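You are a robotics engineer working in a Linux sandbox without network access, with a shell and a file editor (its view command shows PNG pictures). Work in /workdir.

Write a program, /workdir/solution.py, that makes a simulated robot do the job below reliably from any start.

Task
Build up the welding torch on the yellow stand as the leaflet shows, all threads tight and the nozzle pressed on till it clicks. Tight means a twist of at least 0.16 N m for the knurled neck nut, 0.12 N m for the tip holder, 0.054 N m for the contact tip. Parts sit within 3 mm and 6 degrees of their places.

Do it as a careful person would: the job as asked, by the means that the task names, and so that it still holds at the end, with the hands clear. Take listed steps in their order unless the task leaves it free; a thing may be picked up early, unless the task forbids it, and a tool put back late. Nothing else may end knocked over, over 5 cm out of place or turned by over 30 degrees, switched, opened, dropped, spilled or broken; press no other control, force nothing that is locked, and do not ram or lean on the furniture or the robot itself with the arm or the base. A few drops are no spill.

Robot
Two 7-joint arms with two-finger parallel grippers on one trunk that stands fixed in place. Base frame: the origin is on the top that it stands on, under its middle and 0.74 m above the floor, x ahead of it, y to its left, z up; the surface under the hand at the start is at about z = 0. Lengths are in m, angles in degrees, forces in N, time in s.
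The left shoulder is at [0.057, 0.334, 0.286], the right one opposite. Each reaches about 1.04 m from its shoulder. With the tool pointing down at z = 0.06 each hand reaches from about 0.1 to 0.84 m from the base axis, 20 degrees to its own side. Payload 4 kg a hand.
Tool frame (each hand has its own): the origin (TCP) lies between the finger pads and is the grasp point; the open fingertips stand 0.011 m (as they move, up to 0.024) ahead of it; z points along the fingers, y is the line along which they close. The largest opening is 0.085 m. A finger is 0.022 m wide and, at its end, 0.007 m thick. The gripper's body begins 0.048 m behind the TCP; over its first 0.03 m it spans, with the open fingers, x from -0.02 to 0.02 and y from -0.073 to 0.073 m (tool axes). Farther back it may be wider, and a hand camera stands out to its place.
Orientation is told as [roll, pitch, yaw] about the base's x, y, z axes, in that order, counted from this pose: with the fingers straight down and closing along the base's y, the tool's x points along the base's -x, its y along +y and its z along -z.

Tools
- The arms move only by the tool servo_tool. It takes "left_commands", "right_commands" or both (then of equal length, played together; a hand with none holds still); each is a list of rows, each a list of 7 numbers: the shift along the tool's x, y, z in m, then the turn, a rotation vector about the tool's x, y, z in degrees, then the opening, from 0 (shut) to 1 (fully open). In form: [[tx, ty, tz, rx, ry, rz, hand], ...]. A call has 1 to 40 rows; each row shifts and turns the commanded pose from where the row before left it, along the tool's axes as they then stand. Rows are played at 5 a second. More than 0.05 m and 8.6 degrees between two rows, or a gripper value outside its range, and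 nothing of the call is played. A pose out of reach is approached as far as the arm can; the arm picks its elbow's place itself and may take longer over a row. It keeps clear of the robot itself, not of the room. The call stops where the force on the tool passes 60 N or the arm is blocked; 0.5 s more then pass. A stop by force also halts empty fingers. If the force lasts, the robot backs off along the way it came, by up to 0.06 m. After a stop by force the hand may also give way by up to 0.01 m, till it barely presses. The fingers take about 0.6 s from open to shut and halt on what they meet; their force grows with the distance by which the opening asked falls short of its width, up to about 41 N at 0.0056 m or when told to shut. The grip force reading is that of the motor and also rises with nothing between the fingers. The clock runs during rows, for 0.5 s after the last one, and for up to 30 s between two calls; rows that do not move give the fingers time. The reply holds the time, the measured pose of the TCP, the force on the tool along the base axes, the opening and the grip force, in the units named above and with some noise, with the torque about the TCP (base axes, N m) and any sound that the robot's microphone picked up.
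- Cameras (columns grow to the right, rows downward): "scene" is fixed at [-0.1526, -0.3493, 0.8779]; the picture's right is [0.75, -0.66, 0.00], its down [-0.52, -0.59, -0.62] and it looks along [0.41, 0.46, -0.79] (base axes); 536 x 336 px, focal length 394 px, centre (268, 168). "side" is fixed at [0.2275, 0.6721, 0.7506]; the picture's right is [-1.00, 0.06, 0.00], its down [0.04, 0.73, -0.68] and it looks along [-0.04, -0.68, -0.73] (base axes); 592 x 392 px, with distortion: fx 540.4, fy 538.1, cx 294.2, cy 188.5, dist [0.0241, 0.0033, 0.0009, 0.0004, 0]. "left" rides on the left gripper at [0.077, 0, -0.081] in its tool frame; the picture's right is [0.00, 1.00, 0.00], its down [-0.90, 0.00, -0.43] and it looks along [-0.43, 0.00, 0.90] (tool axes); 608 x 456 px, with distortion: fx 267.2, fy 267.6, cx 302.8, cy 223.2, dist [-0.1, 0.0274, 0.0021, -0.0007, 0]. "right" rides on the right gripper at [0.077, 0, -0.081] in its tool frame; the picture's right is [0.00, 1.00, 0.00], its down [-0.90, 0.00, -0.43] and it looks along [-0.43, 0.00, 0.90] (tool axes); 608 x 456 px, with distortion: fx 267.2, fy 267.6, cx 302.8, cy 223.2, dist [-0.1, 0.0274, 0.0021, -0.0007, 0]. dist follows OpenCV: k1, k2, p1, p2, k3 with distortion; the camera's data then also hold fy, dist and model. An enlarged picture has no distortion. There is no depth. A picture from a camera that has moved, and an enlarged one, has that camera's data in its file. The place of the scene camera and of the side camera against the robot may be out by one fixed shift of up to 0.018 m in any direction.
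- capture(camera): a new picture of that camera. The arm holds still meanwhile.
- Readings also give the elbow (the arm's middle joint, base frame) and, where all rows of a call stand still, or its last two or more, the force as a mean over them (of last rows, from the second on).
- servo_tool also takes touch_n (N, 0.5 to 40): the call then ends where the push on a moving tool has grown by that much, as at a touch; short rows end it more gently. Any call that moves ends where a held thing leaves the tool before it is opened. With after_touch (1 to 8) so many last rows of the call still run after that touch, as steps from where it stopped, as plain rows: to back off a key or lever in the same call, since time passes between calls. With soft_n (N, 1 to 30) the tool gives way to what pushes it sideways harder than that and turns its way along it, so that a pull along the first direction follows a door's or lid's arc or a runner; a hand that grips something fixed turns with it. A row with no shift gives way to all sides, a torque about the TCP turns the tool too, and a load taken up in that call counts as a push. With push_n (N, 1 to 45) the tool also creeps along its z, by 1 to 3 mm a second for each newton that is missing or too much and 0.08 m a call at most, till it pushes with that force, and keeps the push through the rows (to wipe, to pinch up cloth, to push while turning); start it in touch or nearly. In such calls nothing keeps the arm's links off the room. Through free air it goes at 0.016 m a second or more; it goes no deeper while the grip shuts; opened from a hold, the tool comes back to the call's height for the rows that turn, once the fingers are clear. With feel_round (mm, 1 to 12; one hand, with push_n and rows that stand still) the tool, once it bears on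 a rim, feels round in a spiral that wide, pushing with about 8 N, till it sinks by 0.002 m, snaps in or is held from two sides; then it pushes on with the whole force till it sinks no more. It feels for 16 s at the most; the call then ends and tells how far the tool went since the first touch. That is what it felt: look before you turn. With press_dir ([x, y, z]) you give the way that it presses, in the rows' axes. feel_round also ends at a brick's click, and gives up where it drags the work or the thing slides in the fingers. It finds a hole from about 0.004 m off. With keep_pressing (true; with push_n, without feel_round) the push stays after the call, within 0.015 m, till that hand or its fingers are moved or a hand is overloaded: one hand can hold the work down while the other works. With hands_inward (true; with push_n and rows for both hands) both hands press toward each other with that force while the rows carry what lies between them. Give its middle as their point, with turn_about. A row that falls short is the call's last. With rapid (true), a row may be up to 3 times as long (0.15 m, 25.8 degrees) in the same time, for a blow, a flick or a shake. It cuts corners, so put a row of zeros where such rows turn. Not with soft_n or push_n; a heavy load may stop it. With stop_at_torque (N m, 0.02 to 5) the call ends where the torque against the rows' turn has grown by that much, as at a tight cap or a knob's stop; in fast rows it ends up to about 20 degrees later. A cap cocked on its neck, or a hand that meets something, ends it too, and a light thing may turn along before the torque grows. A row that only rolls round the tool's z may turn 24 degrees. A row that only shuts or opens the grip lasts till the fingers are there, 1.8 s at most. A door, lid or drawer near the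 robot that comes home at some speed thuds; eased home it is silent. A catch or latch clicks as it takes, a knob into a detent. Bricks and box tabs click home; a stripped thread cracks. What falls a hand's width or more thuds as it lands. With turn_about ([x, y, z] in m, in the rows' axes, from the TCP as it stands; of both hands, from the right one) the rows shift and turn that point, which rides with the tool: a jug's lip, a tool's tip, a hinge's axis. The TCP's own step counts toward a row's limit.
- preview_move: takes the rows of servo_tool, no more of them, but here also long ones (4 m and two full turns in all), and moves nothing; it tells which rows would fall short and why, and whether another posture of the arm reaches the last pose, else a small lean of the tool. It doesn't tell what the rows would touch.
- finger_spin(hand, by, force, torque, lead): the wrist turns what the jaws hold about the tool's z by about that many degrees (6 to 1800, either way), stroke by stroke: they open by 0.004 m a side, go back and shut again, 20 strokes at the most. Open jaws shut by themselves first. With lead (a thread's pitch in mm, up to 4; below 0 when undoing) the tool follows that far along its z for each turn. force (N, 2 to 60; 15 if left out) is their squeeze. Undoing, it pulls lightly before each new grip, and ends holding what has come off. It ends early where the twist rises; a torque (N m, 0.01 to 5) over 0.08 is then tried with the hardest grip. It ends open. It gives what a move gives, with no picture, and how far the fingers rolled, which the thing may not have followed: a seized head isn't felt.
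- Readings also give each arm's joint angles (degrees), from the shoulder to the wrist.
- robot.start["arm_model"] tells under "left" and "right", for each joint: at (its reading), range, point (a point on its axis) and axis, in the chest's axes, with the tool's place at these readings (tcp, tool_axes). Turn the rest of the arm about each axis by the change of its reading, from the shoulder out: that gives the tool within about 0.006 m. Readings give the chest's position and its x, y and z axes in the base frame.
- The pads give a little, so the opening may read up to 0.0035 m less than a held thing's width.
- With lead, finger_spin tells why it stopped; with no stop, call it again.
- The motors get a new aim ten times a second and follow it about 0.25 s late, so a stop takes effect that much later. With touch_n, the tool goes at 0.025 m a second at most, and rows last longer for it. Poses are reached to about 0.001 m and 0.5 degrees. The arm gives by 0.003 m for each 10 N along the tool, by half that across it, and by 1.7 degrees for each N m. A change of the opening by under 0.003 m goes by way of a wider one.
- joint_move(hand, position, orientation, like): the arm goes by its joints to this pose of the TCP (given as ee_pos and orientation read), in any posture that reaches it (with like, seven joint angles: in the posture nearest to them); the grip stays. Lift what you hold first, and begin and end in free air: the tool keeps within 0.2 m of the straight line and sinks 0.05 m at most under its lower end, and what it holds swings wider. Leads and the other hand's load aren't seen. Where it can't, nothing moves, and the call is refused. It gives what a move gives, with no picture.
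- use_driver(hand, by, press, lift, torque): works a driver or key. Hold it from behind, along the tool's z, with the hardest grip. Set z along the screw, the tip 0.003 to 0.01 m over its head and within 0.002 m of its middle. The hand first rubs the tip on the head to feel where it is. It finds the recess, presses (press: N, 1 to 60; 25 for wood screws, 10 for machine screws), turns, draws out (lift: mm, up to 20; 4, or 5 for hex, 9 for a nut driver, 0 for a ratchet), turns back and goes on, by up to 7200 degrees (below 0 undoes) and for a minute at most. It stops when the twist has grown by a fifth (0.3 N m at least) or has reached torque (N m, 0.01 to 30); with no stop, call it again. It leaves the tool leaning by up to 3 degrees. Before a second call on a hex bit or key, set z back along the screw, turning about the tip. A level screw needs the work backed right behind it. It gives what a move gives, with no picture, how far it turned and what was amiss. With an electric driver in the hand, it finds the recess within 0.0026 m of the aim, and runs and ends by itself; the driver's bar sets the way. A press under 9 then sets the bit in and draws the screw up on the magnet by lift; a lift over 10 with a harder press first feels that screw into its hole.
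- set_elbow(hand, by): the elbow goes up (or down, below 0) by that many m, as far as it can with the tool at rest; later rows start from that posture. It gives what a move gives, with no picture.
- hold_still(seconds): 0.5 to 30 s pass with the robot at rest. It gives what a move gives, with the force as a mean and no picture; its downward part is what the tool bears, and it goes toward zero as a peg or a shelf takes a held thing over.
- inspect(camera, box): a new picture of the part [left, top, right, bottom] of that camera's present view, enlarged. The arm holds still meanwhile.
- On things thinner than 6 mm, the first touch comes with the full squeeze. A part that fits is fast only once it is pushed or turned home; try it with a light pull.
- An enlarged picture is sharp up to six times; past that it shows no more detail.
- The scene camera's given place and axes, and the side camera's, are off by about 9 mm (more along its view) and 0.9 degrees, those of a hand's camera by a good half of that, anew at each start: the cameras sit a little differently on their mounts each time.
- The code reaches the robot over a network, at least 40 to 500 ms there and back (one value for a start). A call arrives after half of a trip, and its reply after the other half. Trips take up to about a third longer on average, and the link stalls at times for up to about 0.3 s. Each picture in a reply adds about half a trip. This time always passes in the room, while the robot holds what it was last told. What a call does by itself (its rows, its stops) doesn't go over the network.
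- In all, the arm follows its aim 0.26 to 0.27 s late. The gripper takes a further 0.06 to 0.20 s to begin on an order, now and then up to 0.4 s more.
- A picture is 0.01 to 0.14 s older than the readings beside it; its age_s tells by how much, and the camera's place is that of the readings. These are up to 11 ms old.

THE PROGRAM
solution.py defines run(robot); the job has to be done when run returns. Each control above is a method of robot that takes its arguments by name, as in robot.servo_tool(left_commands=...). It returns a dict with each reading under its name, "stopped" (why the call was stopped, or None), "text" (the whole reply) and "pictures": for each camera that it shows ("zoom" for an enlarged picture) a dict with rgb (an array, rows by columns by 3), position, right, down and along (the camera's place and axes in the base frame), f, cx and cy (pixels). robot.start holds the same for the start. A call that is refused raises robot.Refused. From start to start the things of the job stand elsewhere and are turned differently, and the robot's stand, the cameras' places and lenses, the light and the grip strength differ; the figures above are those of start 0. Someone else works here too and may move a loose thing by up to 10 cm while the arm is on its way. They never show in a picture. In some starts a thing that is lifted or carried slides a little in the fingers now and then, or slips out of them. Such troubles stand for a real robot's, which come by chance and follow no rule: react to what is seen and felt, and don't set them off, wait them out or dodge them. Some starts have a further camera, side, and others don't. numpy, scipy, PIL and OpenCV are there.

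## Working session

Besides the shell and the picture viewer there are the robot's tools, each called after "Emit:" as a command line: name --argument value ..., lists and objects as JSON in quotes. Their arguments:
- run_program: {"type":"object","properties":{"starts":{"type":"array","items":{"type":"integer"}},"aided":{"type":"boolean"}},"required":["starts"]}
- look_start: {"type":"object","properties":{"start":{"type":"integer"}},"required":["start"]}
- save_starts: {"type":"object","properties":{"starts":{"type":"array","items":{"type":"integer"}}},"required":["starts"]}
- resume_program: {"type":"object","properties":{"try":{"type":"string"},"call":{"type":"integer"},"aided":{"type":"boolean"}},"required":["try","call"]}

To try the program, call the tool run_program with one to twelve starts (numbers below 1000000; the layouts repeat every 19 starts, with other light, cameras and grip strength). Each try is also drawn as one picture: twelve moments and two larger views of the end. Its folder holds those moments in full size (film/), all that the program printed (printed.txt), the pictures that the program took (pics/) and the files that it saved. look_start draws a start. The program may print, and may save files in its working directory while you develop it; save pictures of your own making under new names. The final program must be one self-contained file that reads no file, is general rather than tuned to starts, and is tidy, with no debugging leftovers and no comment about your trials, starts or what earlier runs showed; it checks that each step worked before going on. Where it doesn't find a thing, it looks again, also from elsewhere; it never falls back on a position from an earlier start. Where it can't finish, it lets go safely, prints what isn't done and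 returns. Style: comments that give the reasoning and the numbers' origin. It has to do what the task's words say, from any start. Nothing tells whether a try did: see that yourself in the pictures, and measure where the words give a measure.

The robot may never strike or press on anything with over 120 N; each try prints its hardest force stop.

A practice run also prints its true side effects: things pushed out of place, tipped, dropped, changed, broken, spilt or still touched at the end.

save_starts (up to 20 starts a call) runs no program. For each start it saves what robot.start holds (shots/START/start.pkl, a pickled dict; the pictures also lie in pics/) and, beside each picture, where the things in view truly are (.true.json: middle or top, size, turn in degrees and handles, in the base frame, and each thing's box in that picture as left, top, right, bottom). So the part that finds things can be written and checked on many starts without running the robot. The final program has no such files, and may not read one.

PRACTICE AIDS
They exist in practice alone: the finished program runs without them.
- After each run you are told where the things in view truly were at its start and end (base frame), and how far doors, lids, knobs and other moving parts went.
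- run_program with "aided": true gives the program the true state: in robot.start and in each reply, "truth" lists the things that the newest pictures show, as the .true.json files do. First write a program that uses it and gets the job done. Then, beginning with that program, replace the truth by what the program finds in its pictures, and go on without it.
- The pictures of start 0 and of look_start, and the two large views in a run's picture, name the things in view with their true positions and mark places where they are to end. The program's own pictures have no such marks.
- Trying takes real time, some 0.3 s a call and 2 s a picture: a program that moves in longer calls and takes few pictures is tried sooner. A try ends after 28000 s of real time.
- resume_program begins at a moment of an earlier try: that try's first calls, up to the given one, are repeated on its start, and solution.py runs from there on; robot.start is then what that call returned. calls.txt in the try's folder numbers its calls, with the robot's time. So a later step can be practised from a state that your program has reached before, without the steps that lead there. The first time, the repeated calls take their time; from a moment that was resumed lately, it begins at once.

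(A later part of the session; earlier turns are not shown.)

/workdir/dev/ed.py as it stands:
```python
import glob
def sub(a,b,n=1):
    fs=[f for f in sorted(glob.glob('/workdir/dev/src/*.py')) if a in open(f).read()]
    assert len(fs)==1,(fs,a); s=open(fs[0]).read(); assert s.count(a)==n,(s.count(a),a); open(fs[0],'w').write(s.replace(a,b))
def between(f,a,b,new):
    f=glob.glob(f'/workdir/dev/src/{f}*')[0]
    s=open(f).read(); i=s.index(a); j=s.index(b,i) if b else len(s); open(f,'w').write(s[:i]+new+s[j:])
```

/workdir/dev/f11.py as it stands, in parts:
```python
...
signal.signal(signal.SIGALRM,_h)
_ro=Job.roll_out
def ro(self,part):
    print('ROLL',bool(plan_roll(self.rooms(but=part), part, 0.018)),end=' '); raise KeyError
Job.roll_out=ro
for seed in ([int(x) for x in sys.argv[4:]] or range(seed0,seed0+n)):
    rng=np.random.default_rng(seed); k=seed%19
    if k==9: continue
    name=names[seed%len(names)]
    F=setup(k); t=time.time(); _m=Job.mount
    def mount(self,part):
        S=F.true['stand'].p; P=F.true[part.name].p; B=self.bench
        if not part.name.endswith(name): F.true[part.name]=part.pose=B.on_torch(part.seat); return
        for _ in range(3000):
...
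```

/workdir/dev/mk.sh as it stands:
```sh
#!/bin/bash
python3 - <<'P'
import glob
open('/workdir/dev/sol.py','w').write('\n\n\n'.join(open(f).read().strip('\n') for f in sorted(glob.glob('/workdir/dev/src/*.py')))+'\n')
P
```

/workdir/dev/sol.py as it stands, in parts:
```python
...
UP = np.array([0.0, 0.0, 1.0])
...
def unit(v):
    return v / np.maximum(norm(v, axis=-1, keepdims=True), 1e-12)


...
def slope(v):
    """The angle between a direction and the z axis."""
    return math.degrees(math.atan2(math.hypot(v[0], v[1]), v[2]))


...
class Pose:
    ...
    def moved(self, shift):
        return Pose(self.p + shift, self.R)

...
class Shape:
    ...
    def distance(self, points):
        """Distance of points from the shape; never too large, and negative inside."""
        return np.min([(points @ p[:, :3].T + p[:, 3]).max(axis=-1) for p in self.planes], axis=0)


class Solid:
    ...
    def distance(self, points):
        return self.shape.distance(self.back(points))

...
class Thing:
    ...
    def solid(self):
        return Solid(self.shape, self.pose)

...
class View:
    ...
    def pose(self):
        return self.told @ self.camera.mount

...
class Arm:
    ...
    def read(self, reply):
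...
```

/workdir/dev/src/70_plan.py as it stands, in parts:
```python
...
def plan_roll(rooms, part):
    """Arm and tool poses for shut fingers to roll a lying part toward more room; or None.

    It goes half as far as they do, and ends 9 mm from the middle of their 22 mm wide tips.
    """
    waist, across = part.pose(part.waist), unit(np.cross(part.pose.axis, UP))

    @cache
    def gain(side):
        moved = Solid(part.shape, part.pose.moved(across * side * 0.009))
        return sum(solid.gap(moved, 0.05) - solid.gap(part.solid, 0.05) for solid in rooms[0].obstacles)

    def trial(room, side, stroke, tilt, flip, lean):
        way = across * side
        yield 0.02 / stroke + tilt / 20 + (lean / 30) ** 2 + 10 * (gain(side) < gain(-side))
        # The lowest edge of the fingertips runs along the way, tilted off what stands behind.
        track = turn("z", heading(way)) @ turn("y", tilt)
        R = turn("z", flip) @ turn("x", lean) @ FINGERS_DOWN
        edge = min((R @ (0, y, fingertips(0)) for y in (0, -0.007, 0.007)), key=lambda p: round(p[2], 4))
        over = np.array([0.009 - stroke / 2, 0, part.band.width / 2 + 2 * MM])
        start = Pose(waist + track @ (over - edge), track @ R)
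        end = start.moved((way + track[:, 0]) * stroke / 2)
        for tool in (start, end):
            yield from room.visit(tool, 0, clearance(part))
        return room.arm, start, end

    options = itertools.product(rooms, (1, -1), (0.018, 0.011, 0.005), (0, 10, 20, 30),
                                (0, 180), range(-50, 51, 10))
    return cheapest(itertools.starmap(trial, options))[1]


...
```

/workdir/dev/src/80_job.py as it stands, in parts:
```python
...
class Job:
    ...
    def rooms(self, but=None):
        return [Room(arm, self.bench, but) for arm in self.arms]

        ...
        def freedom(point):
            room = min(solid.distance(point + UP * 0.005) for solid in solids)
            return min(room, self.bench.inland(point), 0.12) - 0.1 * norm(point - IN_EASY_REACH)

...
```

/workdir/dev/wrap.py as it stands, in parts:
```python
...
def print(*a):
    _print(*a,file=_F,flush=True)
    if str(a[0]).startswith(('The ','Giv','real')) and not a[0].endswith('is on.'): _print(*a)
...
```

```bash
cd /workdir/dev; export OMP_NUM_THREADS=1 OPENBLAS_NUM_THREADS=1; python3 - <<'E'
from ed import *
between('70','    waist, across = part.pose','        # The lowest edge of the fingertips runs','''    def freedom(way):   # where all is equal, the way toward the robot
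        point = waist + way * 0.009 + UP * 0.012
        return sum(min(solid.distance(point), 0.05) for solid in rooms[0].obstacles) - norm(point) / 100

    waist, across = part.pose(part.waist), unit(np.cross(part.pose.axis, UP))
    way = max(across, -across, key=freedom)

    def trial(room, stroke, tilt, flip, lean):
        yield 0.02 / stroke + tilt / 20 + (lean / 30) ** 2
''')
sub('''    options = itertools.product(rooms, (1, -1), (0.018, 0.011, 0.005), (0, 10, 20, 30),
                                (0, 180), range(-50, 51, 10))
''','''    strokes, tilts, leans = (0.018, 0.011, 0.005), (0, 10, 20, 30), range(-50, 51, 10)
    options = itertools.product(rooms, strokes, tilts, (0, 180), leans)
''')
for f in ('f7.py','f11.py'):
    s=open(f).read(); a=s.index("_ro=Job.roll_out"); b=s.index("Job.roll_out=ro\n")
    s=s[:a]+'''def ro(self,part):
    c=part.pose.is_lying and plan_roll(self.rooms(but=part), part)
    if not c: print('ROLL False',end=' '); raise KeyError
    d=c[2].p-c[1].p; print(f'ROLL {norm(d)*1e3:.0f} {slope(d)*2-180:.0f}',end=' '); F.true[part.name]=F.true[part.name].moved(d*(.5,.5,0)); return True
_ps=sol.plan_shift
def psh(rooms,block,way):
    c=_ps(rooms,block,way)
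    if c: print('SHIFT',end=' '); F.true[block.name]=block.pose.moved(way)
    return c
sol.plan_shift=psh
'''+s[b:]
    open(f,'w').write(s)
E
./mk.sh; export LY=1; nohup timeout 2400 python3 -W ignore f11.py holder,diffuser,nozzle,insulator 200 48 > /tmp/a.txt 2>&1 &
cd /workdir/dev; nohup timeout 2400 python3 -W ignore f11.py tip,holder 300 40 > /tmp/b.txt 2>&1 &
sleep 575; cat /tmp/a.txt /tmp/b.txt | sed -E 's/<[^>]*>//; s/\[NONE 0s\]//g' | cut -c1-150
```

```text
200 L 10 OK holder 97 [-51.  -1.] -22 [(3, 0)] [r -110 z39 narrow P P 10s] [r -90 z28 0s]  12s
201 L 11 OK diffuser 90 [57.  3.] -147 [(3, 0)] [r -80 z41 2s] 2s
202 L 12 OK nozzle 90 [58.  1.] -122 [(3, 0)] [l -90 z43 4s] 5s
203 L 13 OK insulator 106 [53. -1.] -101 [(3, 0)] [r 110 z40 narrow END P P 7s] [r -100 z27 0s] 9s
204 L 14 OK holder 97 [-23.  41.] 152 [(3, 0)] [l -90 z34 1s]  2s
205 L 15 OK diffuser 90 [-42.  -3.] -131 [(3, 0)] [r 80 z37 P P 41s] [l 50 z28 1s] 42s
206 L 16 OK nozzle 90 [-57.  -6.] 76 [(3, 0)] [l 60 z43 3s] 4s
207 L 17 OK insulator 106 [47. 16.] -20 [(3, 0), (10, 20)] [r 90 z39 0s] 1s
208 L 18 OK holder 97 [53. 16.] -163 [(3, 0)] [r -110 z39 narrow P P 6s] [l 90 z28 0s]  8s
209 L 0 OK diffuser 90 [-43.   2.] -19 [(3, 0)] [r -90 z39 narrow 7s] 8s
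210 L 1 OK nozzle 90 [-57. -16.] -115 [(3, 0)] [r -50 z37 3s] 4s
211 L 2 OK insulator 106 [56. -7.] -6 [(3, 0), (10, 32)] [r 80 z36 0s] 0s
212 L 3 OK holder 97 [-49.  11.] -141 [(3, 0)] [r -40 z31 1s]  2s
213 L 4 OK diffuser 90 [ 57. -12.] 48 [(3, 0)] [r 50 z33 1s] 1s
214 L 5 OK nozzle 90 [-58.   7.] 101 [(3, 0)] [r 50 z42 3s] 3s
215 L 6 OK insulator 106 [-49.  -4.] 45 [(3, 0)] [r 150 z37 narrow END P P 8s] [r -90 z30 0s] 9s
216 L 7 OK holder 97 [54.  4.] 101 [(3, 0), (10, 30)] [l 100 z37 narrow END P P 17s] [l -90 z28 0s]  19s
217 L 8 OK diffuser 90 [42. 19.] -124 [(3, 0)] [r -100 z41 37s] The gas diffuser: it has slid too far in the fingers. [r 80 z28 1s] 39s
219 L 10 OK insulator 106 [ -2. -41.] -56 [(3, 0)] [r 80 z34 0s] 1s
220 L 11 OK holder 97 [-57. -20.] -162 [(3, 0)] [l -40 z27 1s]  2s
221 L 12 OK diffuser 90 [ 44. -17.] 126 [(3, 0)] [NONE 52s]  ROLL 17 30 [l -90 z39 2s] 55s
222 L 13 OK nozzle 90 [ 56. -11.] -72 [(3, 0)] [r -40 z41 2s] 2s
223 L 14 OK insulator 106 [45. -8.] 112 [(3, 0)] [NONE 13s]  ROLL 18 20 [r 160 z40 narrow END P P 6s] [r 160 z29 narrow P P 2s] [l -90 z29 0s] 22s
224 L 15 OK holder 97 [-58.  24.] -62 [(3, 0)] [r -130 z38 narrow P P 14s] [r -90 z28 0s]  16s
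225 L 16 OK diffuser 90 [47. -9.] -144 [(3, 0)] [l -90 z40 narrow 10s] 10s
226 L 17 OK nozzle 90 [-18. -42.] 9 [(3, -1)] [l -80 z42 5s] 5s
227 L 18 OK insulator 106 [-28.  41.] -158 [(3, 0)] [NONE 12s]  ROLL 18 10 [r -90 z35 0s] 13s
228 L 0 OK holder 97 [48.  3.] -42 [(3, 0), (10, 3)] [l 80 z32 25s]  26s
229 L 1 OK diffuser 90 [ -3. -42.] 69 [(3, 0)] [l -90 z39 2s] 3s
230 L 2 OK nozzle 90 [-52.  -3.] 69 [(3, -1)] [r 70 z43 5s] 6s
231 L 3 OK insulator 106 [-55.  24.] 52 [(3, 0)] [r 150 z37 narrow P P 7s] [r -90 z30 0s] 8s
232 L 4 OK holder 97 [57.  7.] 152 [(3, 0)] [l -120 z39 narrow P P 13s] [l -90 z28 1s]  16s
233 L 5 OK diffuser 90 [-47.   7.] 159 [(3, 0)] [l 70 z38 2s] 3s
234 L 6 OK nozzle 90 [-56. -10.] -114 [(3, 0)] [r -50 z42 4s] 4s
235 L 7 OK insulator 106 [-55.   7.] 10 [(3, 0)] [r -150 z38 narrow P P 6s] [l -100 z27 0s] 7s
236 L 8 OK holder 97 [-58.   3.] 167 [(3, 0)] [r 60 z30 1s]  2s
238 L 10 OK nozzle 90 [ 57. -12.] 109 [(3, 0)] [l -70 z43 6s] 6s
239 L 11 OK insulator 106 [49. 10.] 131 [(3, 0)] [l -80 z43 narrow END P P 6s] [l -90 z30 0s] 7s
240 L 12 OK holder 97 [ 49. -18.] -19 [(3, 0)] [l 80 z33 narrow 3s]  4s
241 L 13 OK diffuser 90 [ 57. -12.] 15 [(3, 0)] [r 50 z38 0s] 1s
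242 L 14 OK nozzle 90 [-55.  -9.] 73 [(3, -1)] [r 70 z43 4s] 4s
243 L 15 OK insulator 106 [49. -3.] -14 [(3, 0)] [l 90 z39 P P 1s] [l -90 z30 0s] 1s
244 L 16 OK holder 97 [-47.  -5.] -34 [(3, 0)] [l 120 z39 narrow P P 9s] [l -90 z28 0s]  11s
245 L 17 OK diffuser 90 [-42. -15.] -125 [(3, 0)] [l 80 z37 27s] 28s
246 L 18 OK nozzle 90 [-57.  15.] -73 [(3, -1)] [l 70 z43 4s] 4s
247 L 0 OK insulator 106 [ 26. -43.] 125 [(3, 0), (10, 16)] [l -120 z41 narrow P P 5s] [r -90 z30 0s] 6s
300 L 15 OK tip 90 [38. -2.] -84 [(3, 0)] [NONE 62s]  ROLL 17 30 [NONE 58s] ROLL 18 20 [l 50 z36 2s] The contact tip: there is no free way for the lef
301 L 16 OK holder 97 [55. 10.] -33 [(3, 0)] [l -90 z36 0s]  2s
302 L 17 OK tip 90 [ 58. -24.] 160 [(3, 0)] [l -70 z35 P P 3s] [l 50 z27 1s]  5s
303 L 18 OK holder 97 [-46.  -5.] 72 [(3, 0)] [NONE 21s]  ROLL 18 20 [r -140 z37 narrow P P 10s] [r -90 z28 0s]  34s
304 L 0 OK tip 90 [-27. -42.] 110 [(3, 0)] [r 90 z35 P P 4s] [r -50 z27 2s]  6s
305 L 1 OK holder 97 [-51.  -1.] 155 [(3, 0), (11, 8)] [r 100 z40 narrow END P P 15s] [r -90 z28 1s]  17s
306 L 2 OK tip 90 [-45.   2.] 95 [(3, 0)] [NONE 67s]  ROLL 18 20 [r 50 z36 2s]  70s
307 L 3 OK holder 97 [51.  5.] 34 [(3, 0)] [l 90 z36 1s]  2s
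308 L 4 OK tip 90 [-26. -38.] -8 [(3, 0)] [NONE 58s]  [nozzle l -10 z39 6s] [nozzle l -10 z39 6s] [NONE 61s] ROLL 18 20 [l -80 z34 2s]  136s
309 L 5 OK holder 97 [-49.   5.] -24 [(3, 0)] [r -140 z37 narrow P P 10s] [r -90 z28 1s]  13s
310 L 6 OK tip 90 [-45.   7.] -101 [(3, 0)] [NONE 70s]  ROLL 17 30 [r -60 z37 2s]  73s
311 L 7 OK holder 97 [  3. -38.] 16 [(3, 0)] [NONE 25s]  ROLL 11 20 [NONE 24s] ROLL 18 20 [r -140 z37 narrow P P 10s] [l -100 z28 1s]  62s
```

```bash
pkill -f f11.py; cd /workdir/dev; ls; ./mk.sh; awk 'length>105' sol.py | head; wc -l sol.py; cat /tmp/b.txt | tail -5
```

```text
a.py
drop.py
e.py
e1.py
e10.py
e2.py
e3.py
e4.py
e5.py
e6.py
e7.py
e8.py
e9.py
ed.py
f1.txt
f10.py
f11.py
f2.txt
f5.py
f6.py
f7.py
f8.py
f9.txt
fake.py
k0.py
lib0.py
m.png
m2.png
m_scene.png
m_side.png
meas.py
meas2.py
meas3.py
mk.sh
mkdev.sh
mkres.py
mont.py
o1.txt
o2.txt
old
only_survey.py
p1.py
p2.py
p3.py
prof
res.py
rp.py
s1.py
s2.py
s3.py
s5.py
s6.py
s7.py
sc.py
sol.py
src
src_bak_0130
src_bak_1630
src_bak_1800
src_bak_1945
src_bak_2115
src_bak_2300
st.py
stand2.pkl
stand2b.pkl
stands.json
t1.py
t10.py
t11.py
t12.py
t13.py
t2.py
t3.py
t4.py
t5.py
t6.py
t7.py
t8.py
t9.py
tr.py
u.py
v1.py
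v10.py
v11.py
v12.py
v13.py
v14.py
v15.py
v16.py
v17.py
v18.py
v19.py
v2.py
v20.py
v21.py
v22.py
v23.py
v24.py
v25.py
v26.py
v27.py
v28.py
v29.py
v3.py
v30.py
v31.py
v32.py
v33.py
v34.py
v35.py
v36.py
v4.py
v5.py
v6.py
v7.py
v8.py
v9.py
vers
w.py
wrap.py
x1.py
x2.py
zs.py
2190 sol.py
307 L 3 OK holder 97 [51.  5.] 34 [(3, 0)] [l 90 z36 1s] <l 0 arc 240 1s> 2s
308 L 4 OK tip 90 [-26. -38.] -8 [(3, 0)] [NONE 58s] [NONE 0s] [nozzle l -10 z39 6s] [nozzle l -10 z39 6s] [NONE 61s] ROLL 18 20 [l -80 z34 2s] <r 0 arc 285 0s> 136s
309 L 5 OK holder 97 [-49.   5.] -24 [(3, 0)] [r -140 z37 narrow P P 10s] [r -90 z28 1s] <r 0 arc 240 1s> 13s
310 L 6 OK tip 90 [-45.   7.] -101 [(3, 0)] [NONE 70s] [NONE 0s] ROLL 17 30 [r -60 z37 2s] <r 0 arc 285 0s> 73s
311 L 7 OK holder 97 [  3. -38.] 16 [(3, 0)] [NONE 25s] [NONE 0s] ROLL 11 20 [NONE 24s] ROLL 18 20 [r -140 z37 narrow P P 10s] [l -100 z28 1s] <l 0 arc 240 1s> 62s
```

```bash
cd /workdir/dev; cat wrap.py; cat mkdev.sh; cat drop.py; ./mkdev.sh; wc -l ../solution.py
```

```text
# ======== DEV WRAPPER (not part of the final program)
import pickle as _pk, time as _tm, traceback as _tb
np.set_printoptions(precision=4,suppress=True,linewidth=170)
_F=open('log.txt','w'); _print=print; _T0=_tm.time(); _CAP=3000
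def print(*a):
    _print(*a,file=_F,flush=True)
    if str(a[0]).startswith(('The ','Giv','real')) and not a[0].endswith('is on.'): _print(*a)
_TRUTH={}; _LOG=[]; _T=[0]
class _Rec:
    def __init__(s,robot):
        s.robot=robot; s.start=robot.start; s.Refused=robot.Refused; s.note('start',{},robot.start)
    def note(s,name,k,r):
        for t in r.get('truth',[]): _TRUTH[t['name']]=t
        _T[0]=r.get('time',_T[0])
        r=dict(r); r['pictures']={c:{**p,'rgb':cv2.imencode('.png',np.ascontiguousarray(p['rgb']))[1]} for c,p in r.get('pictures',{}).items()}
        _LOG.append((name,k,r))
    def __getattr__(s,name):
        def call(**k):
            assert _tm.time()-_T0<_CAP,'dev time cap'
            try: r=getattr(s.robot,name)(**k)
            except s.robot.Refused as e:
                print('   REFUSED',name,e); _LOG.append((name,k,str(e))); raise
            s.note(name,k,r)
            extra=[l for l in r['text'].split('\n') if not l.startswith(('left_','right_','chest','time')) and 'joints allow' not in l]
            if name not in('capture','inspect') and (extra or name=='set_elbow'):
                h=k.get('hand') or ('left' if 'left_commands' in k else 'right')
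                print(f'   #{len(_LOG)-1} t{_T[0]:.0f}',name[:5],h[0],r[h+'_ee_pos'],'F',r[h+'_wrist_force'],'T',r[h+'_torque'],'w',r[h+'_width'],' '.join(extra).replace('the force on the tool changed by as much as was asked','TOUCH').split('; the comm')[0].replace('stopped in ','').replace(' (right hand)','').replace(' (left hand)','')[:90])
            return r
        return call
_fit=fit; _FITS=[]
def fit(views,thing,*a,**k):
    f=_fit(views,thing,*a,**k); _FITS.append(f); f.views=views; return f
def _trace(cls,name):
    old=getattr(cls,name)
    def new(self,*a,**k):
        del _FITS[:]; t=_tm.process_time(); r=old(self,*a,**k); thing=next(x for x in a if isinstance(x,Thing))
        fs=sorted(_FITS,key=lambda f:-f.merit); tr=_TRUTH.get(thing.name)
        if fs:
            P=(a[0].tool@a[0].load.pose) if name=='measure_held' else r; f=min(fs,key=lambda f:norm(f.pose.p-P.p)) if P else fs[0]; ok=P and norm(f.pose.p-P.p)<1e-6; f=f if ok else fs[0]; m=f.pose(thing.shape.middle); alt=[g.merit for g in fs if abs(slope(g.pose.axis)-slope(f.pose.axis))>30]
            print(f' #{len(_LOG)-1} t{_T[0]:.0f} {name.replace("measure_held","held")[:4]} {thing.name.split()[-1]}','+'.join(v.camera.name[:2] for v in f.views),'OK' if ok else 'NO',f's{f.support:.2f} sh{f.share:.2f} c{f.tint:.2f} alt{max(alt,default=0):.2f}',m,f'tilt{slope(f.pose.axis):.1f}',
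                  f"err {np.round((m-tr['centre'])*1e3,1)} T{tr['tilt']}" if tr else '',f'{_tm.process_time()-t:.1f}s')
            _HOOK(name,thing,f,r)
        return r
    setattr(cls,name,new)
_HOOK=lambda *a:None
_trace(Bench,'recognise'); _trace(Bench,'measure_held'); _trace(Bench,'measure_on_torch')
def _lean(part,tool):
    g=part.pose.inv()@tool; return round(np.degrees(np.arctan2(g.R[2,0],-g.R[2,2])))
_pp,_ps=plan_pick,plan_strokes
def plan_pick(rooms,part,*a):
    C=_pp(rooms,part,*a); c=C and C[0]; print('PLAN',part.name,f'{c[0].name} lean {_lean(part,c[1])} {c[1].p} q {inverse(c[0].shoulder,c[1]).round()} open {c.opening:.3f} way {c.way[2]:.2f} place {a[0].index(C[1])}' if c else 'NONE'); return C
def plan_strokes(rooms,part,*a):
    c=_ps(rooms,part,*a); print('STROKES',f'{c[0].name} lean {_lean(part,c[1])} z {c[1].p[2]:.4f} arc {c[2]}' if c else 'NONE'); return c
_cal=Job.calibrate
def _cal2(self):
    _cal(self); print('CAL',self.bench.stand.pose.p,round(heading(self.bench.stand.pose.R[:,0]),2),*[f'\n    {c.name} {np.round(c.mount.p*1e3,1)} {np.round(np.degrees(rotvec(c.mount.R)),2)}' for c in self.bench.cameras])
Job.calibrate=_cal2
_run=run
def run(robot):
    t=_tm.time()
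    try: _run(_Rec(robot))
    except Exception as e: _tb.print_exc(file=_F); _print('EXC',repr(e))
    finally:
        _pk.dump(_LOG,open('rec.pkl','wb')); print(f'real {_tm.time()-t:.0f} cpu {_tm.process_time():.0f} sim {_T[0]} calls {len(_LOG)}')
#!/bin/bash
cd /workdir/dev; ./mk.sh; cat sol.py wrap.py $@ > ../solution.py; mkdir -p vers; cp ../solution.py vers/$(date +%d_%H%M%S).py

# ======== DEV: lets go of parts on the way, to exercise the recovery
_JOB=[]; _ji=Job.__init__
def _ji2(self,robot):
    _ji(self,robot); _JOB.append(self); global _RNG,_DROP
    _RNG=np.random.default_rng(int(abs(robot.start['left_ee_pos'][0])*1e4+abs(robot.start['right_ee_pos'][1])*1e7)+_SEED)
    _DROP={p.name:_RNG.choice(['rise','way','way']) for p in self.bench.parts if _RNG.random()<_P}
Job.__init__=_ji2
_SEED=0; _P=0.65
_ga=_Rec.__getattr__
def _ga2(s,name):
    call=_ga(s,name)
    if name!='servo_tool': return call
    def new(**k):
        job=_JOB[0]; arm=job.arms['right_commands' in k]; key=arm.name+'_commands'; rows=k[key]; mode=_DROP.get(job.handled.name)
        if arm.load and mode and len(k)==1 and (mode=='rise' or _tb.extract_stack()[-4].name=='travel'):
            del _DROP[job.handled.name]; n=int(_RNG.integers(min(3,len(rows)-2),len(rows)-1)); w=(arm.width+0.004)/WIDEST
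            k[key]=(rows[:n]+[r[:6]+[w] for r in rows[n:n+2]])[:37]+[[0]*6+[w],[0]*7,[0]*7]
            r=call(**k); print('The DROP',job.handled.name,mode,r[arm.name+'_ee_pos']); return r
        return call(**k)
    return new
_Rec.__getattr__=_ga2
_pr=print
def print(*a):
    if 'slipped out' in str(a[0]) or 'borne a twist' in str(a[0]) or 'The DROP' in str(a[0]): _print(*a,file=_F,flush=True)
    else: _pr(*a)
2256 ../solution.py
```

```bash
cd /workdir/dev; sed -n 1,420p sol.py
```

```text
"""Builds up the welding torch on the yellow stand.

The leaflet's order is: neck, knurled nut, insulator, tip holder, gas diffuser, contact tip,
nozzle. Every thing is found by its colour and measured by laying the edges of its model on
enlarged pictures; the hand cameras are first calibrated on the stand. Arm, grip and path are
chosen with a model of the robot and of all that stands round it. Each part is measured again
in the fingers, set on by touch, screwed or pressed home, and checked in a picture.

Lengths are in m, and in mm where they describe a shape; angles are in degrees.
"""

import heapq
import itertools
import math
from dataclasses import dataclass
from functools import cache, cached_property
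from typing import NamedTuple

import cv2
import numpy as np
from numpy.linalg import norm
from scipy.optimize import least_squares
from scipy.spatial import ConvexHull
from scipy.spatial.transform import Rotation


class Trouble(Exception):
    """Something did not go as it should; the message says what."""


# ---------------------------------------------------------------- geometry

MM = 0.001
UP = np.array([0.0, 0.0, 1.0])
FINGERS_DOWN = np.diag([-1.0, 1.0, -1.0])   # tool axes at orientation [0, 0, 0]


def unit(v):
    return v / np.maximum(norm(v, axis=-1, keepdims=True), 1e-12)


def turn(axis, degrees):
    """Rotation matrix about "x", "y" or "z"."""
    return rotation([math.radians(degrees) * (axis == name) for name in "xyz"])


def rotation(rotvec):
    return cv2.Rodrigues(np.asarray(rotvec, float))[0]


def rotvec(matrix):
    return Rotation.from_matrix(matrix).as_rotvec()


def slope(v):
    """The angle between a direction and the z axis."""
    return math.degrees(math.atan2(math.hypot(v[0], v[1]), v[2]))


def heading(v):
    return math.degrees(math.atan2(v[1], v[0]))


def wrap(degrees, period=360):
    return (degrees + period / 2) % period - period / 2


class Pose:
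    """A place p and axes R; called on points, it takes them to the outer frame."""

    def __init__(self, p=(0, 0, 0), R=np.eye(3)):
        self.p, self.R = np.array(p, float), np.array(R, float)

    def __call__(self, points):
        return np.asarray(points) @ self.R.T + self.p

    def __matmul__(self, other):
        return Pose(self(other.p), self.R @ other.R)

    @property
    def axis(self):
        return self.R[:, 2]

    @property
    def is_lying(self):
        return 45 < slope(self.axis) < 135

    def inv(self):
        return Pose(-self.p @ self.R, self.R.T)

    def moved(self, shift):
        return Pose(self.p + shift, self.R)

    def turned(self, axis, degrees):
        """Turned about an axis of its own."""
        return Pose(self.p, self.R @ turn(axis, degrees))

    def upright(self, height):
        """Set straight, at that height."""
        return Pose((*self.p[:2], height)).turned("z", heading(self.R[:, 0]))

    def nudged(self, step):
        """Shifted by step[:3] (mm) and turned by step[3:] (degrees), in its own axes."""
        return self @ Pose(step[:3] * MM, rotation(np.radians(step[3:])))

    def toward(self, other, share):
        """That share of the straight way to the other pose."""
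        way = self.inv() @ other
        return self @ Pose(way.p * share, rotation(rotvec(way.R) * share))


def ring(radius, z, sides=36):
    a = np.arange(sides) * 2 * np.pi / sides
    return np.c_[radius * np.sin(a), radius * np.cos(a), np.full(sides, z)]


def lathe(*profile, sides=36):
    """Corners of a turned body, from (radius, height) pairs."""
    return np.vstack([ring(r, z, sides) for r, z in profile])


def oblong(half_x, half_y, z):
    return np.array([[half_x, half_y, z], [-half_x, half_y, z],
                     [-half_x, -half_y, z], [half_x, -half_y, z]], float)


def slab(half_x, half_y, bottom, top, bevel=0):
    return np.vstack([oblong(half_x, half_y, bottom), oblong(half_x, half_y, top - bevel),
                      oblong(half_x - bevel, half_y - bevel, top)])


def prism(half_x, *outline):
    """Corners of a body with this (y, z) outline, drawn out along x."""
    return np.array([(x, y, z) for y, z in outline for x in (-half_x, half_x)], float)


def lattice(span, step, first=(1, 0, 0), second=(0, 1, 0)):
    """Offsets that cover a disc in the plane of two directions."""
    n = int(span / step)
    a, b = np.mgrid[-n:n + 1, -n:n + 1].reshape(2, -1) * step
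    near = np.hypot(a, b) <= span
    return np.outer(a[near], first) + np.outer(b[near], second)


class Shape:
    """A union of convex bodies (corners in mm), and the rims of holes in their flat ends.

    One description serves for outlines, for edge fitting and for clearances. Between the two
    heights of chrome it mirrors its surroundings, and shows no outline.
    """

    def __init__(self, bodies, rims=(), spacing=1.0, chrome=(0, 0)):
        self.bodies = [np.asarray(b, float) * MM for b in bodies]
        self.corners = np.vstack(self.bodies)
        self.low, self.high = self.corners.min(axis=0), self.corners.max(axis=0)
        self.box = np.array(list(itertools.product(*zip(self.low, self.high))))
        self.middle = (self.low + self.high) / 2
        self.radius = norm(self.corners - self.middle, axis=1).max()
        self.planes, edges = [], []
        for body in self.bodies:
            hull = ConvexHull(body)
            self.planes.append(np.unique(hull.equations.round(7), axis=0))
            normals = hull.equations[:, :3]
            for face, neighbours in enumerate(hull.neighbors):
                for corner, other in enumerate(neighbours):
                    if other > face and normals[face] @ normals[other] < 0.9999:
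                        a, b = body[np.delete(hull.simplices[face], corner)]
                        edges.append((a, b - a, normals[face], normals[other]))
        for rim in rims:
            rim = rim * MM
            face = UP if rim[0, 2] > 0 else -UP
            edges += [(a, b - a, face, face) for a, b in zip(rim, np.roll(rim, 1, axis=0))]
        # Points along the edges, each with its stretch of edge and the two faces' normals.
        counts = [max(1, round(norm(edge[1]) / (spacing * MM))) for edge in edges]
        starts, spans, self.first, self.second = np.repeat(edges, counts, axis=0).swapaxes(0, 1)
        shares = np.concatenate([(np.arange(n) + 0.5) / n for n in counts])
        self.points = starts + spans * shares[:, None]
        self.stretches = spans / np.repeat(counts, counts)[:, None]
        bend = np.sum(self.first * self.second, axis=1)
        self.sharp = (bend < np.cos(np.radians(31))) | (bend > 0.9999)   # creases and rims
        self.matt = (self.points[:, 2] <= chrome[0] * MM) | (self.points[:, 2] >= chrome[1] * MM)
        # A thinned set of them is enough to feel for clearance.
        cells = np.unique(np.round(self.points / (4 * MM)), axis=0, return_index=True)[1]
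        self.probes = np.vstack([self.corners, self.points[cells]])

    def hides(self, points, eye):
        """Which of the points the shape hides from the eye (all in its own frame)."""
        hidden = np.zeros(len(points), bool)
        rays = eye - points
        for planes in self.planes:
            # 0.05 mm of slack keeps a body from hiding its own surface.
            height = points @ planes[:, :3].T + planes[:, 3] + 0.05 * MM
            rate = rays @ planes[:, :3].T + 1e-15
            cut = -height / rate
            enter = np.where(rate < 0, cut, 0).max(axis=1)
            leave = np.where(rate > 0, cut, 1).min(axis=1)
            hidden |= np.maximum(enter, 0) < np.minimum(leave, 1)
        return hidden

    def edges(self, eye):
        """Points and stretches of the outline and the creases that show from the eye."""
        rays = eye - self.points
        first = np.sum(rays * self.first, axis=1) > 0
        second = np.sum(rays * self.second, axis=1) > 0
        chosen = np.flatnonzero(((first != second) | (self.sharp & first)) & self.matt)
        chosen = chosen[~self.hides(self.points[chosen], eye)]
        return self.points[chosen], self.stretches[chosen]

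    def distance(self, points):
        """Distance of points from the shape; never too large, and negative inside."""
        return np.min([(points @ p[:, :3].T + p[:, 3]).max(axis=-1) for p in self.planes], axis=0)


class Solid:
    """A shape at a place."""

    def __init__(self, shape, pose=Pose()):
        self.shape, self.pose, self.back = shape, pose, pose.inv()
        box = pose(shape.box)
        self.low, self.high = box.min(axis=0), box.max(axis=0)

    def distance(self, points):
        return self.shape.distance(self.back(points))

    def gap(self, other, enough):
        """The gap between two solids, where it is less than enough."""
        if max((self.low - other.high).max(), (other.low - self.high).max()) > enough:
            return enough
        for a, b in ((self, other), (other, self)):
            points = (b.back @ a.pose)(a.shape.probes)
            near = np.all((points > b.shape.low - enough) & (points < b.shape.high + enough), axis=1)
            if near.any():
                enough = min(enough, b.shape.distance(points[near]).min())
        return enough


# ---------------------------------------------------------------- the things on the bench
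# Their sizes were measured by fitting these models to enlarged pictures.

def colour(brightness=(0, 9), greenness=(-9, 9), warmth=(-9, 9)):
    """Bounds on log brightness, log(green^2 / (red blue)) and log(red / blue)."""
    return np.array([brightness, greenness, warmth], float).T


GREEN = colour((3.6, 5.4), (0.14, 0.42), (-0.3, 0.4))
YELLOW = colour((3.9, 9), (0.55, 9), (0.9, 9))
BRASS = colour((3.3, 9), (0.38, 9), (0.55, 9))
COPPER = colour((3.2, 9), (-0.35, 0.45), (0.6, 9))
RED = colour((3.2, 9), (-9, -0.4), (0.45, 9))
WHITE = colour((4.9, 9), (-0.12, 0.13), (-0.2, 0.45))
PALE = colour((4.5, 9), (-0.12, 0.13), (-0.2, 0.45))   # white, even in the shade
BLACK = colour((0, 4.3), (-0.2, 0.13), (-0.3, 0.3))


def standing(period=1, step=1):
    """Upright poses, at the turns that look different."""
    return [Pose().turned("z", yaw) for yaw in range(0, period, step)]


def tipped(shape, tilt, period=360):
    """Poses that rest on the ground at this tilt, with the middle over the origin."""
    R = turn("y", tilt)
    rest = Pose([-(R @ shape.middle)[0], 0, -(shape.corners @ R[2]).min()], R)
    return [yaw @ rest for yaw in standing(period, 10 if shape.radius < 0.03 else 5)]


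@dataclass(eq=False)
class Thing:
    name: str
    shape: Shape
    colour: np.ndarray
    rests: list                 # the poses in which it is most likely to stand
    grain: float                # the step of the search for it
    pose: Pose = None           # where it is, if that is known
    plug: "Thing" = None        # the only piece of it that is not round; it fits at two turns

    @property
    def solid(self):
        return Solid(self.shape, self.pose)

    @property
    def middle(self):
        return self.pose(self.shape.middle)


class Band(NamedTuple):
    """A stretch of a part's length that the pads may hold, and its thickness there."""

    low: float
    high: float
    width: float


@dataclass(eq=False, kw_only=True)
class Part(Thing):
    """A part of the torch. Its heights on the torch are those of its foot over the bench."""

    tilts: tuple                # the other tilts at which it can come to rest
    shank: Band                 # a round stretch, by which it is carried
    rim: float                  # the height at which it meets the first narrow fit
    rest: float                 # the height at which it stays on by itself
    seat: float                 # the height at which it is home
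    slack: float                # how far short of its rest it may be let go
    pitch: float = 0.0          # of its thread
    torque: float = 0.0         # what the task calls tight
    flats: Band = None          # a hexagon by which it is turned, with flats across its x axis
    flange: Band = None
    snaps: bool = False
    by_foot: bool = False       # whether a hand last came for it from its foot's end
    wound: float = 0.0          # how far it has been turned since it was set on
    grain: float = 1.2 * MM

    @property
    def band(self):
        """Where it is held; from that end, a thicker foot is in the way of the shank."""
        return (self.flats or self.flange or self.shank) if self.by_foot else self.shank

    @property
    def steady(self):
        """The tilts at which it is best set down; a plug is too small a foot to stand on."""
        return self.tilts[:1] if self.plug else (0, self.tilts[0])

    @property
    def waist(self):
        return UP * (self.band.low + self.band.high) / 2

    @property
    def thread(self):
        """The turn that takes it from where it rests to its seat."""
        return (self.rest - self.seat) / self.pitch * 360

    def level(self, more=0):
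        """Its height on the thread, once it is turned that much more."""
        return max(self.rest - (self.wound + more) * self.pitch / 360, self.seat)

    @cached_property
    def falls(self):
        return [tipped(self.shape, tilt, 360 if tilt < 180 else 60 if self.flats else 1)
                for tilt in self.tilts]


WALL_SHAPE = Shape([slab(1500, 100, 0, 1500) + (0, 100, 0)], spacing=1000)


def make_stand():
    """Plate, block, black body, threaded socket, side pipe and bolts."""
    def level(body, x, z):
        return body[:, [0, 2, 1]] + (x, 0, z)

    bodies = [slab(60, 45, 0, 9.6), slab(30, 26, 9.6, 45.3),
              lathe((19, 45.3), (19, 77.5), (15.5, 80.6)),
              lathe((11.7, 80.6), (11.7, 96.2), (11.3, 97)),
              level(lathe((8.6, 26), (8.6, 51.5)), 0, 27)]
    bodies += [lathe((5.8, 9.6), (5.8, 13.5), sides=6) + at for at in oblong(48, 33, 0)]
    bodies += [level(lathe((4.6, -26), (4.6, -29.5), sides=6), x, 17) for x in (-21, 21)]
    return Thing("stand", Shape(bodies, [oblong(6.6, 4.6, 97)], 2), YELLOW, standing(360, 6), 4 * MM)


def make_block():
    """The nylon block in which the neck waits."""
    return Thing("nylon block", Shape([slab(60, 30, 0, 24)], spacing=2), WHITE,
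                 standing(180, 6), 4 * MM)


def make_leaflet():
    """A sloping board on a flat foot; its y axis points away from the reader."""
    bodies = [prism(210, (-92, 0), (-92, 2.5), (59, 265), (62, 263)),
              prism(210, (-92, 0), (-92, 2.5), (96, 2.5), (96, 0))]
    return Thing("leaflet", Shape(bodies, spacing=8), WHITE, standing(360, 5), 10 * MM)


def make_parts():
    """The parts, in the leaflet's order."""
    foot = [slab(6.2, 4.2, -14, 0, bevel=0.3) * (1, 1, -1), lathe((11, 14), (11, 18))]
    plug = Thing("plug", Shape(foot + [lathe((8.5, 18), (8.5, 40))], spacing=0.5, chrome=(17.9, 41)),
                 BRASS, standing(180, 15), MM)
    neck = Shape(foot + [lathe((8.5, 18), (8.5, 89)), lathe((5.5, 89), (5.5, 102)),
                         lathe((3.9, 102), (3.9, 109), (3, 110))], chrome=(18.1, 88.9))
    nut = Shape([lathe((18.7, 0), (18.7, 14)), lathe((16.6, 14), (16.6, 18.3), (15.8, 19))],
                [ring(9.7, 19), ring(12.3, 0)])
    insulator = Shape([lathe((13.5, 0), (13.5, 2.5)), lathe((10.5, 2.5), (10.5, 13.2), (9.8, 14))],
                      [ring(6.5, 14), ring(6.5, 0)])
    holder = Shape([lathe((9.2, 0), (9.2, 11.7), sides=6), lathe((6, 11.7), (6, 27.3), (5.3, 28))],
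                   [ring(3.4, 28), ring(4.4, 0)])
    diffuser = Shape([lathe((9.5, 0), (9.5, 13.3), (8.9, 14))], [ring(6.9, 14), ring(6.9, 0)])
    tip = Shape([lathe((2.4, 0), (2.9, 0.5), (2.9, 6)), lathe((5, 6), (5, 25), (3.25, 31.4), (2.6, 32))],
                [ring(0.7, 32, sides=12)])
    nozzle = Shape([lathe((13.3, 0), (13.3, 45), (10.2, 67))], [ring(8.1, 67), ring(10.8, 0)])
    return [
        Part("torch neck", neck, BRASS, standing(), tilts=(92,), grain=2 * MM,
             shank=Band(0.022, 0.087, 0.017), plug=plug,
             rim=0.097, rest=0.083, seat=0.083, slack=0.007),
        Part("knurled neck nut", nut, BLACK, standing(), tilts=(90, 180),
             shank=Band(0.002, 0.012, 0.037), pitch=0.0015, torque=0.16,
             rim=0.158, rest=0.0925, seat=0.088, slack=0.0025),
        Part("insulator", insulator, RED, standing(), tilts=(106, 180),
             shank=Band(0.004, 0.013, 0.021), flange=Band(0, 0.003, 0.027),
             rim=0.193, rest=0.172, seat=0.172, slack=0.007),
        Part("tip holder", holder, BRASS, standing(60, 15), tilts=(97, 180),
             shank=Band(0.014, 0.027, 0.012), flats=Band(0.002, 0.012, 0.017),
             pitch=0.00125, torque=0.12,
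             rim=0.193, rest=0.191, seat=0.186, slack=0.001),
        Part("gas diffuser", diffuser, PALE, standing(), tilts=(90,),
             shank=Band(0.002, 0.013, 0.019),
             rim=0.214, rest=0.198, seat=0.198, slack=0.007),
        Part("contact tip", tip, COPPER, standing(), tilts=(90,),
             shank=Band(0.008, 0.025, 0.010), pitch=0.001, torque=0.054,
             rim=0.214, rest=0.212, seat=0.208, slack=0.001),
        Part("gas nozzle", nozzle, COPPER, standing(), tilts=(90, 180), grain=2 * MM,
             shank=Band(0.004, 0.045, 0.026), snaps=True,
             rim=0.212, rest=0.186, seat=0.175, slack=0.004),
    ]


# ---------------------------------------------------------------- pictures

CLEAR_EDGE = 0.05   # relative change a pixel; the bench's mottling and the grain stay near 0.01
DIRECTIONS = 8      # edge directions that the coarse search tells apart
```

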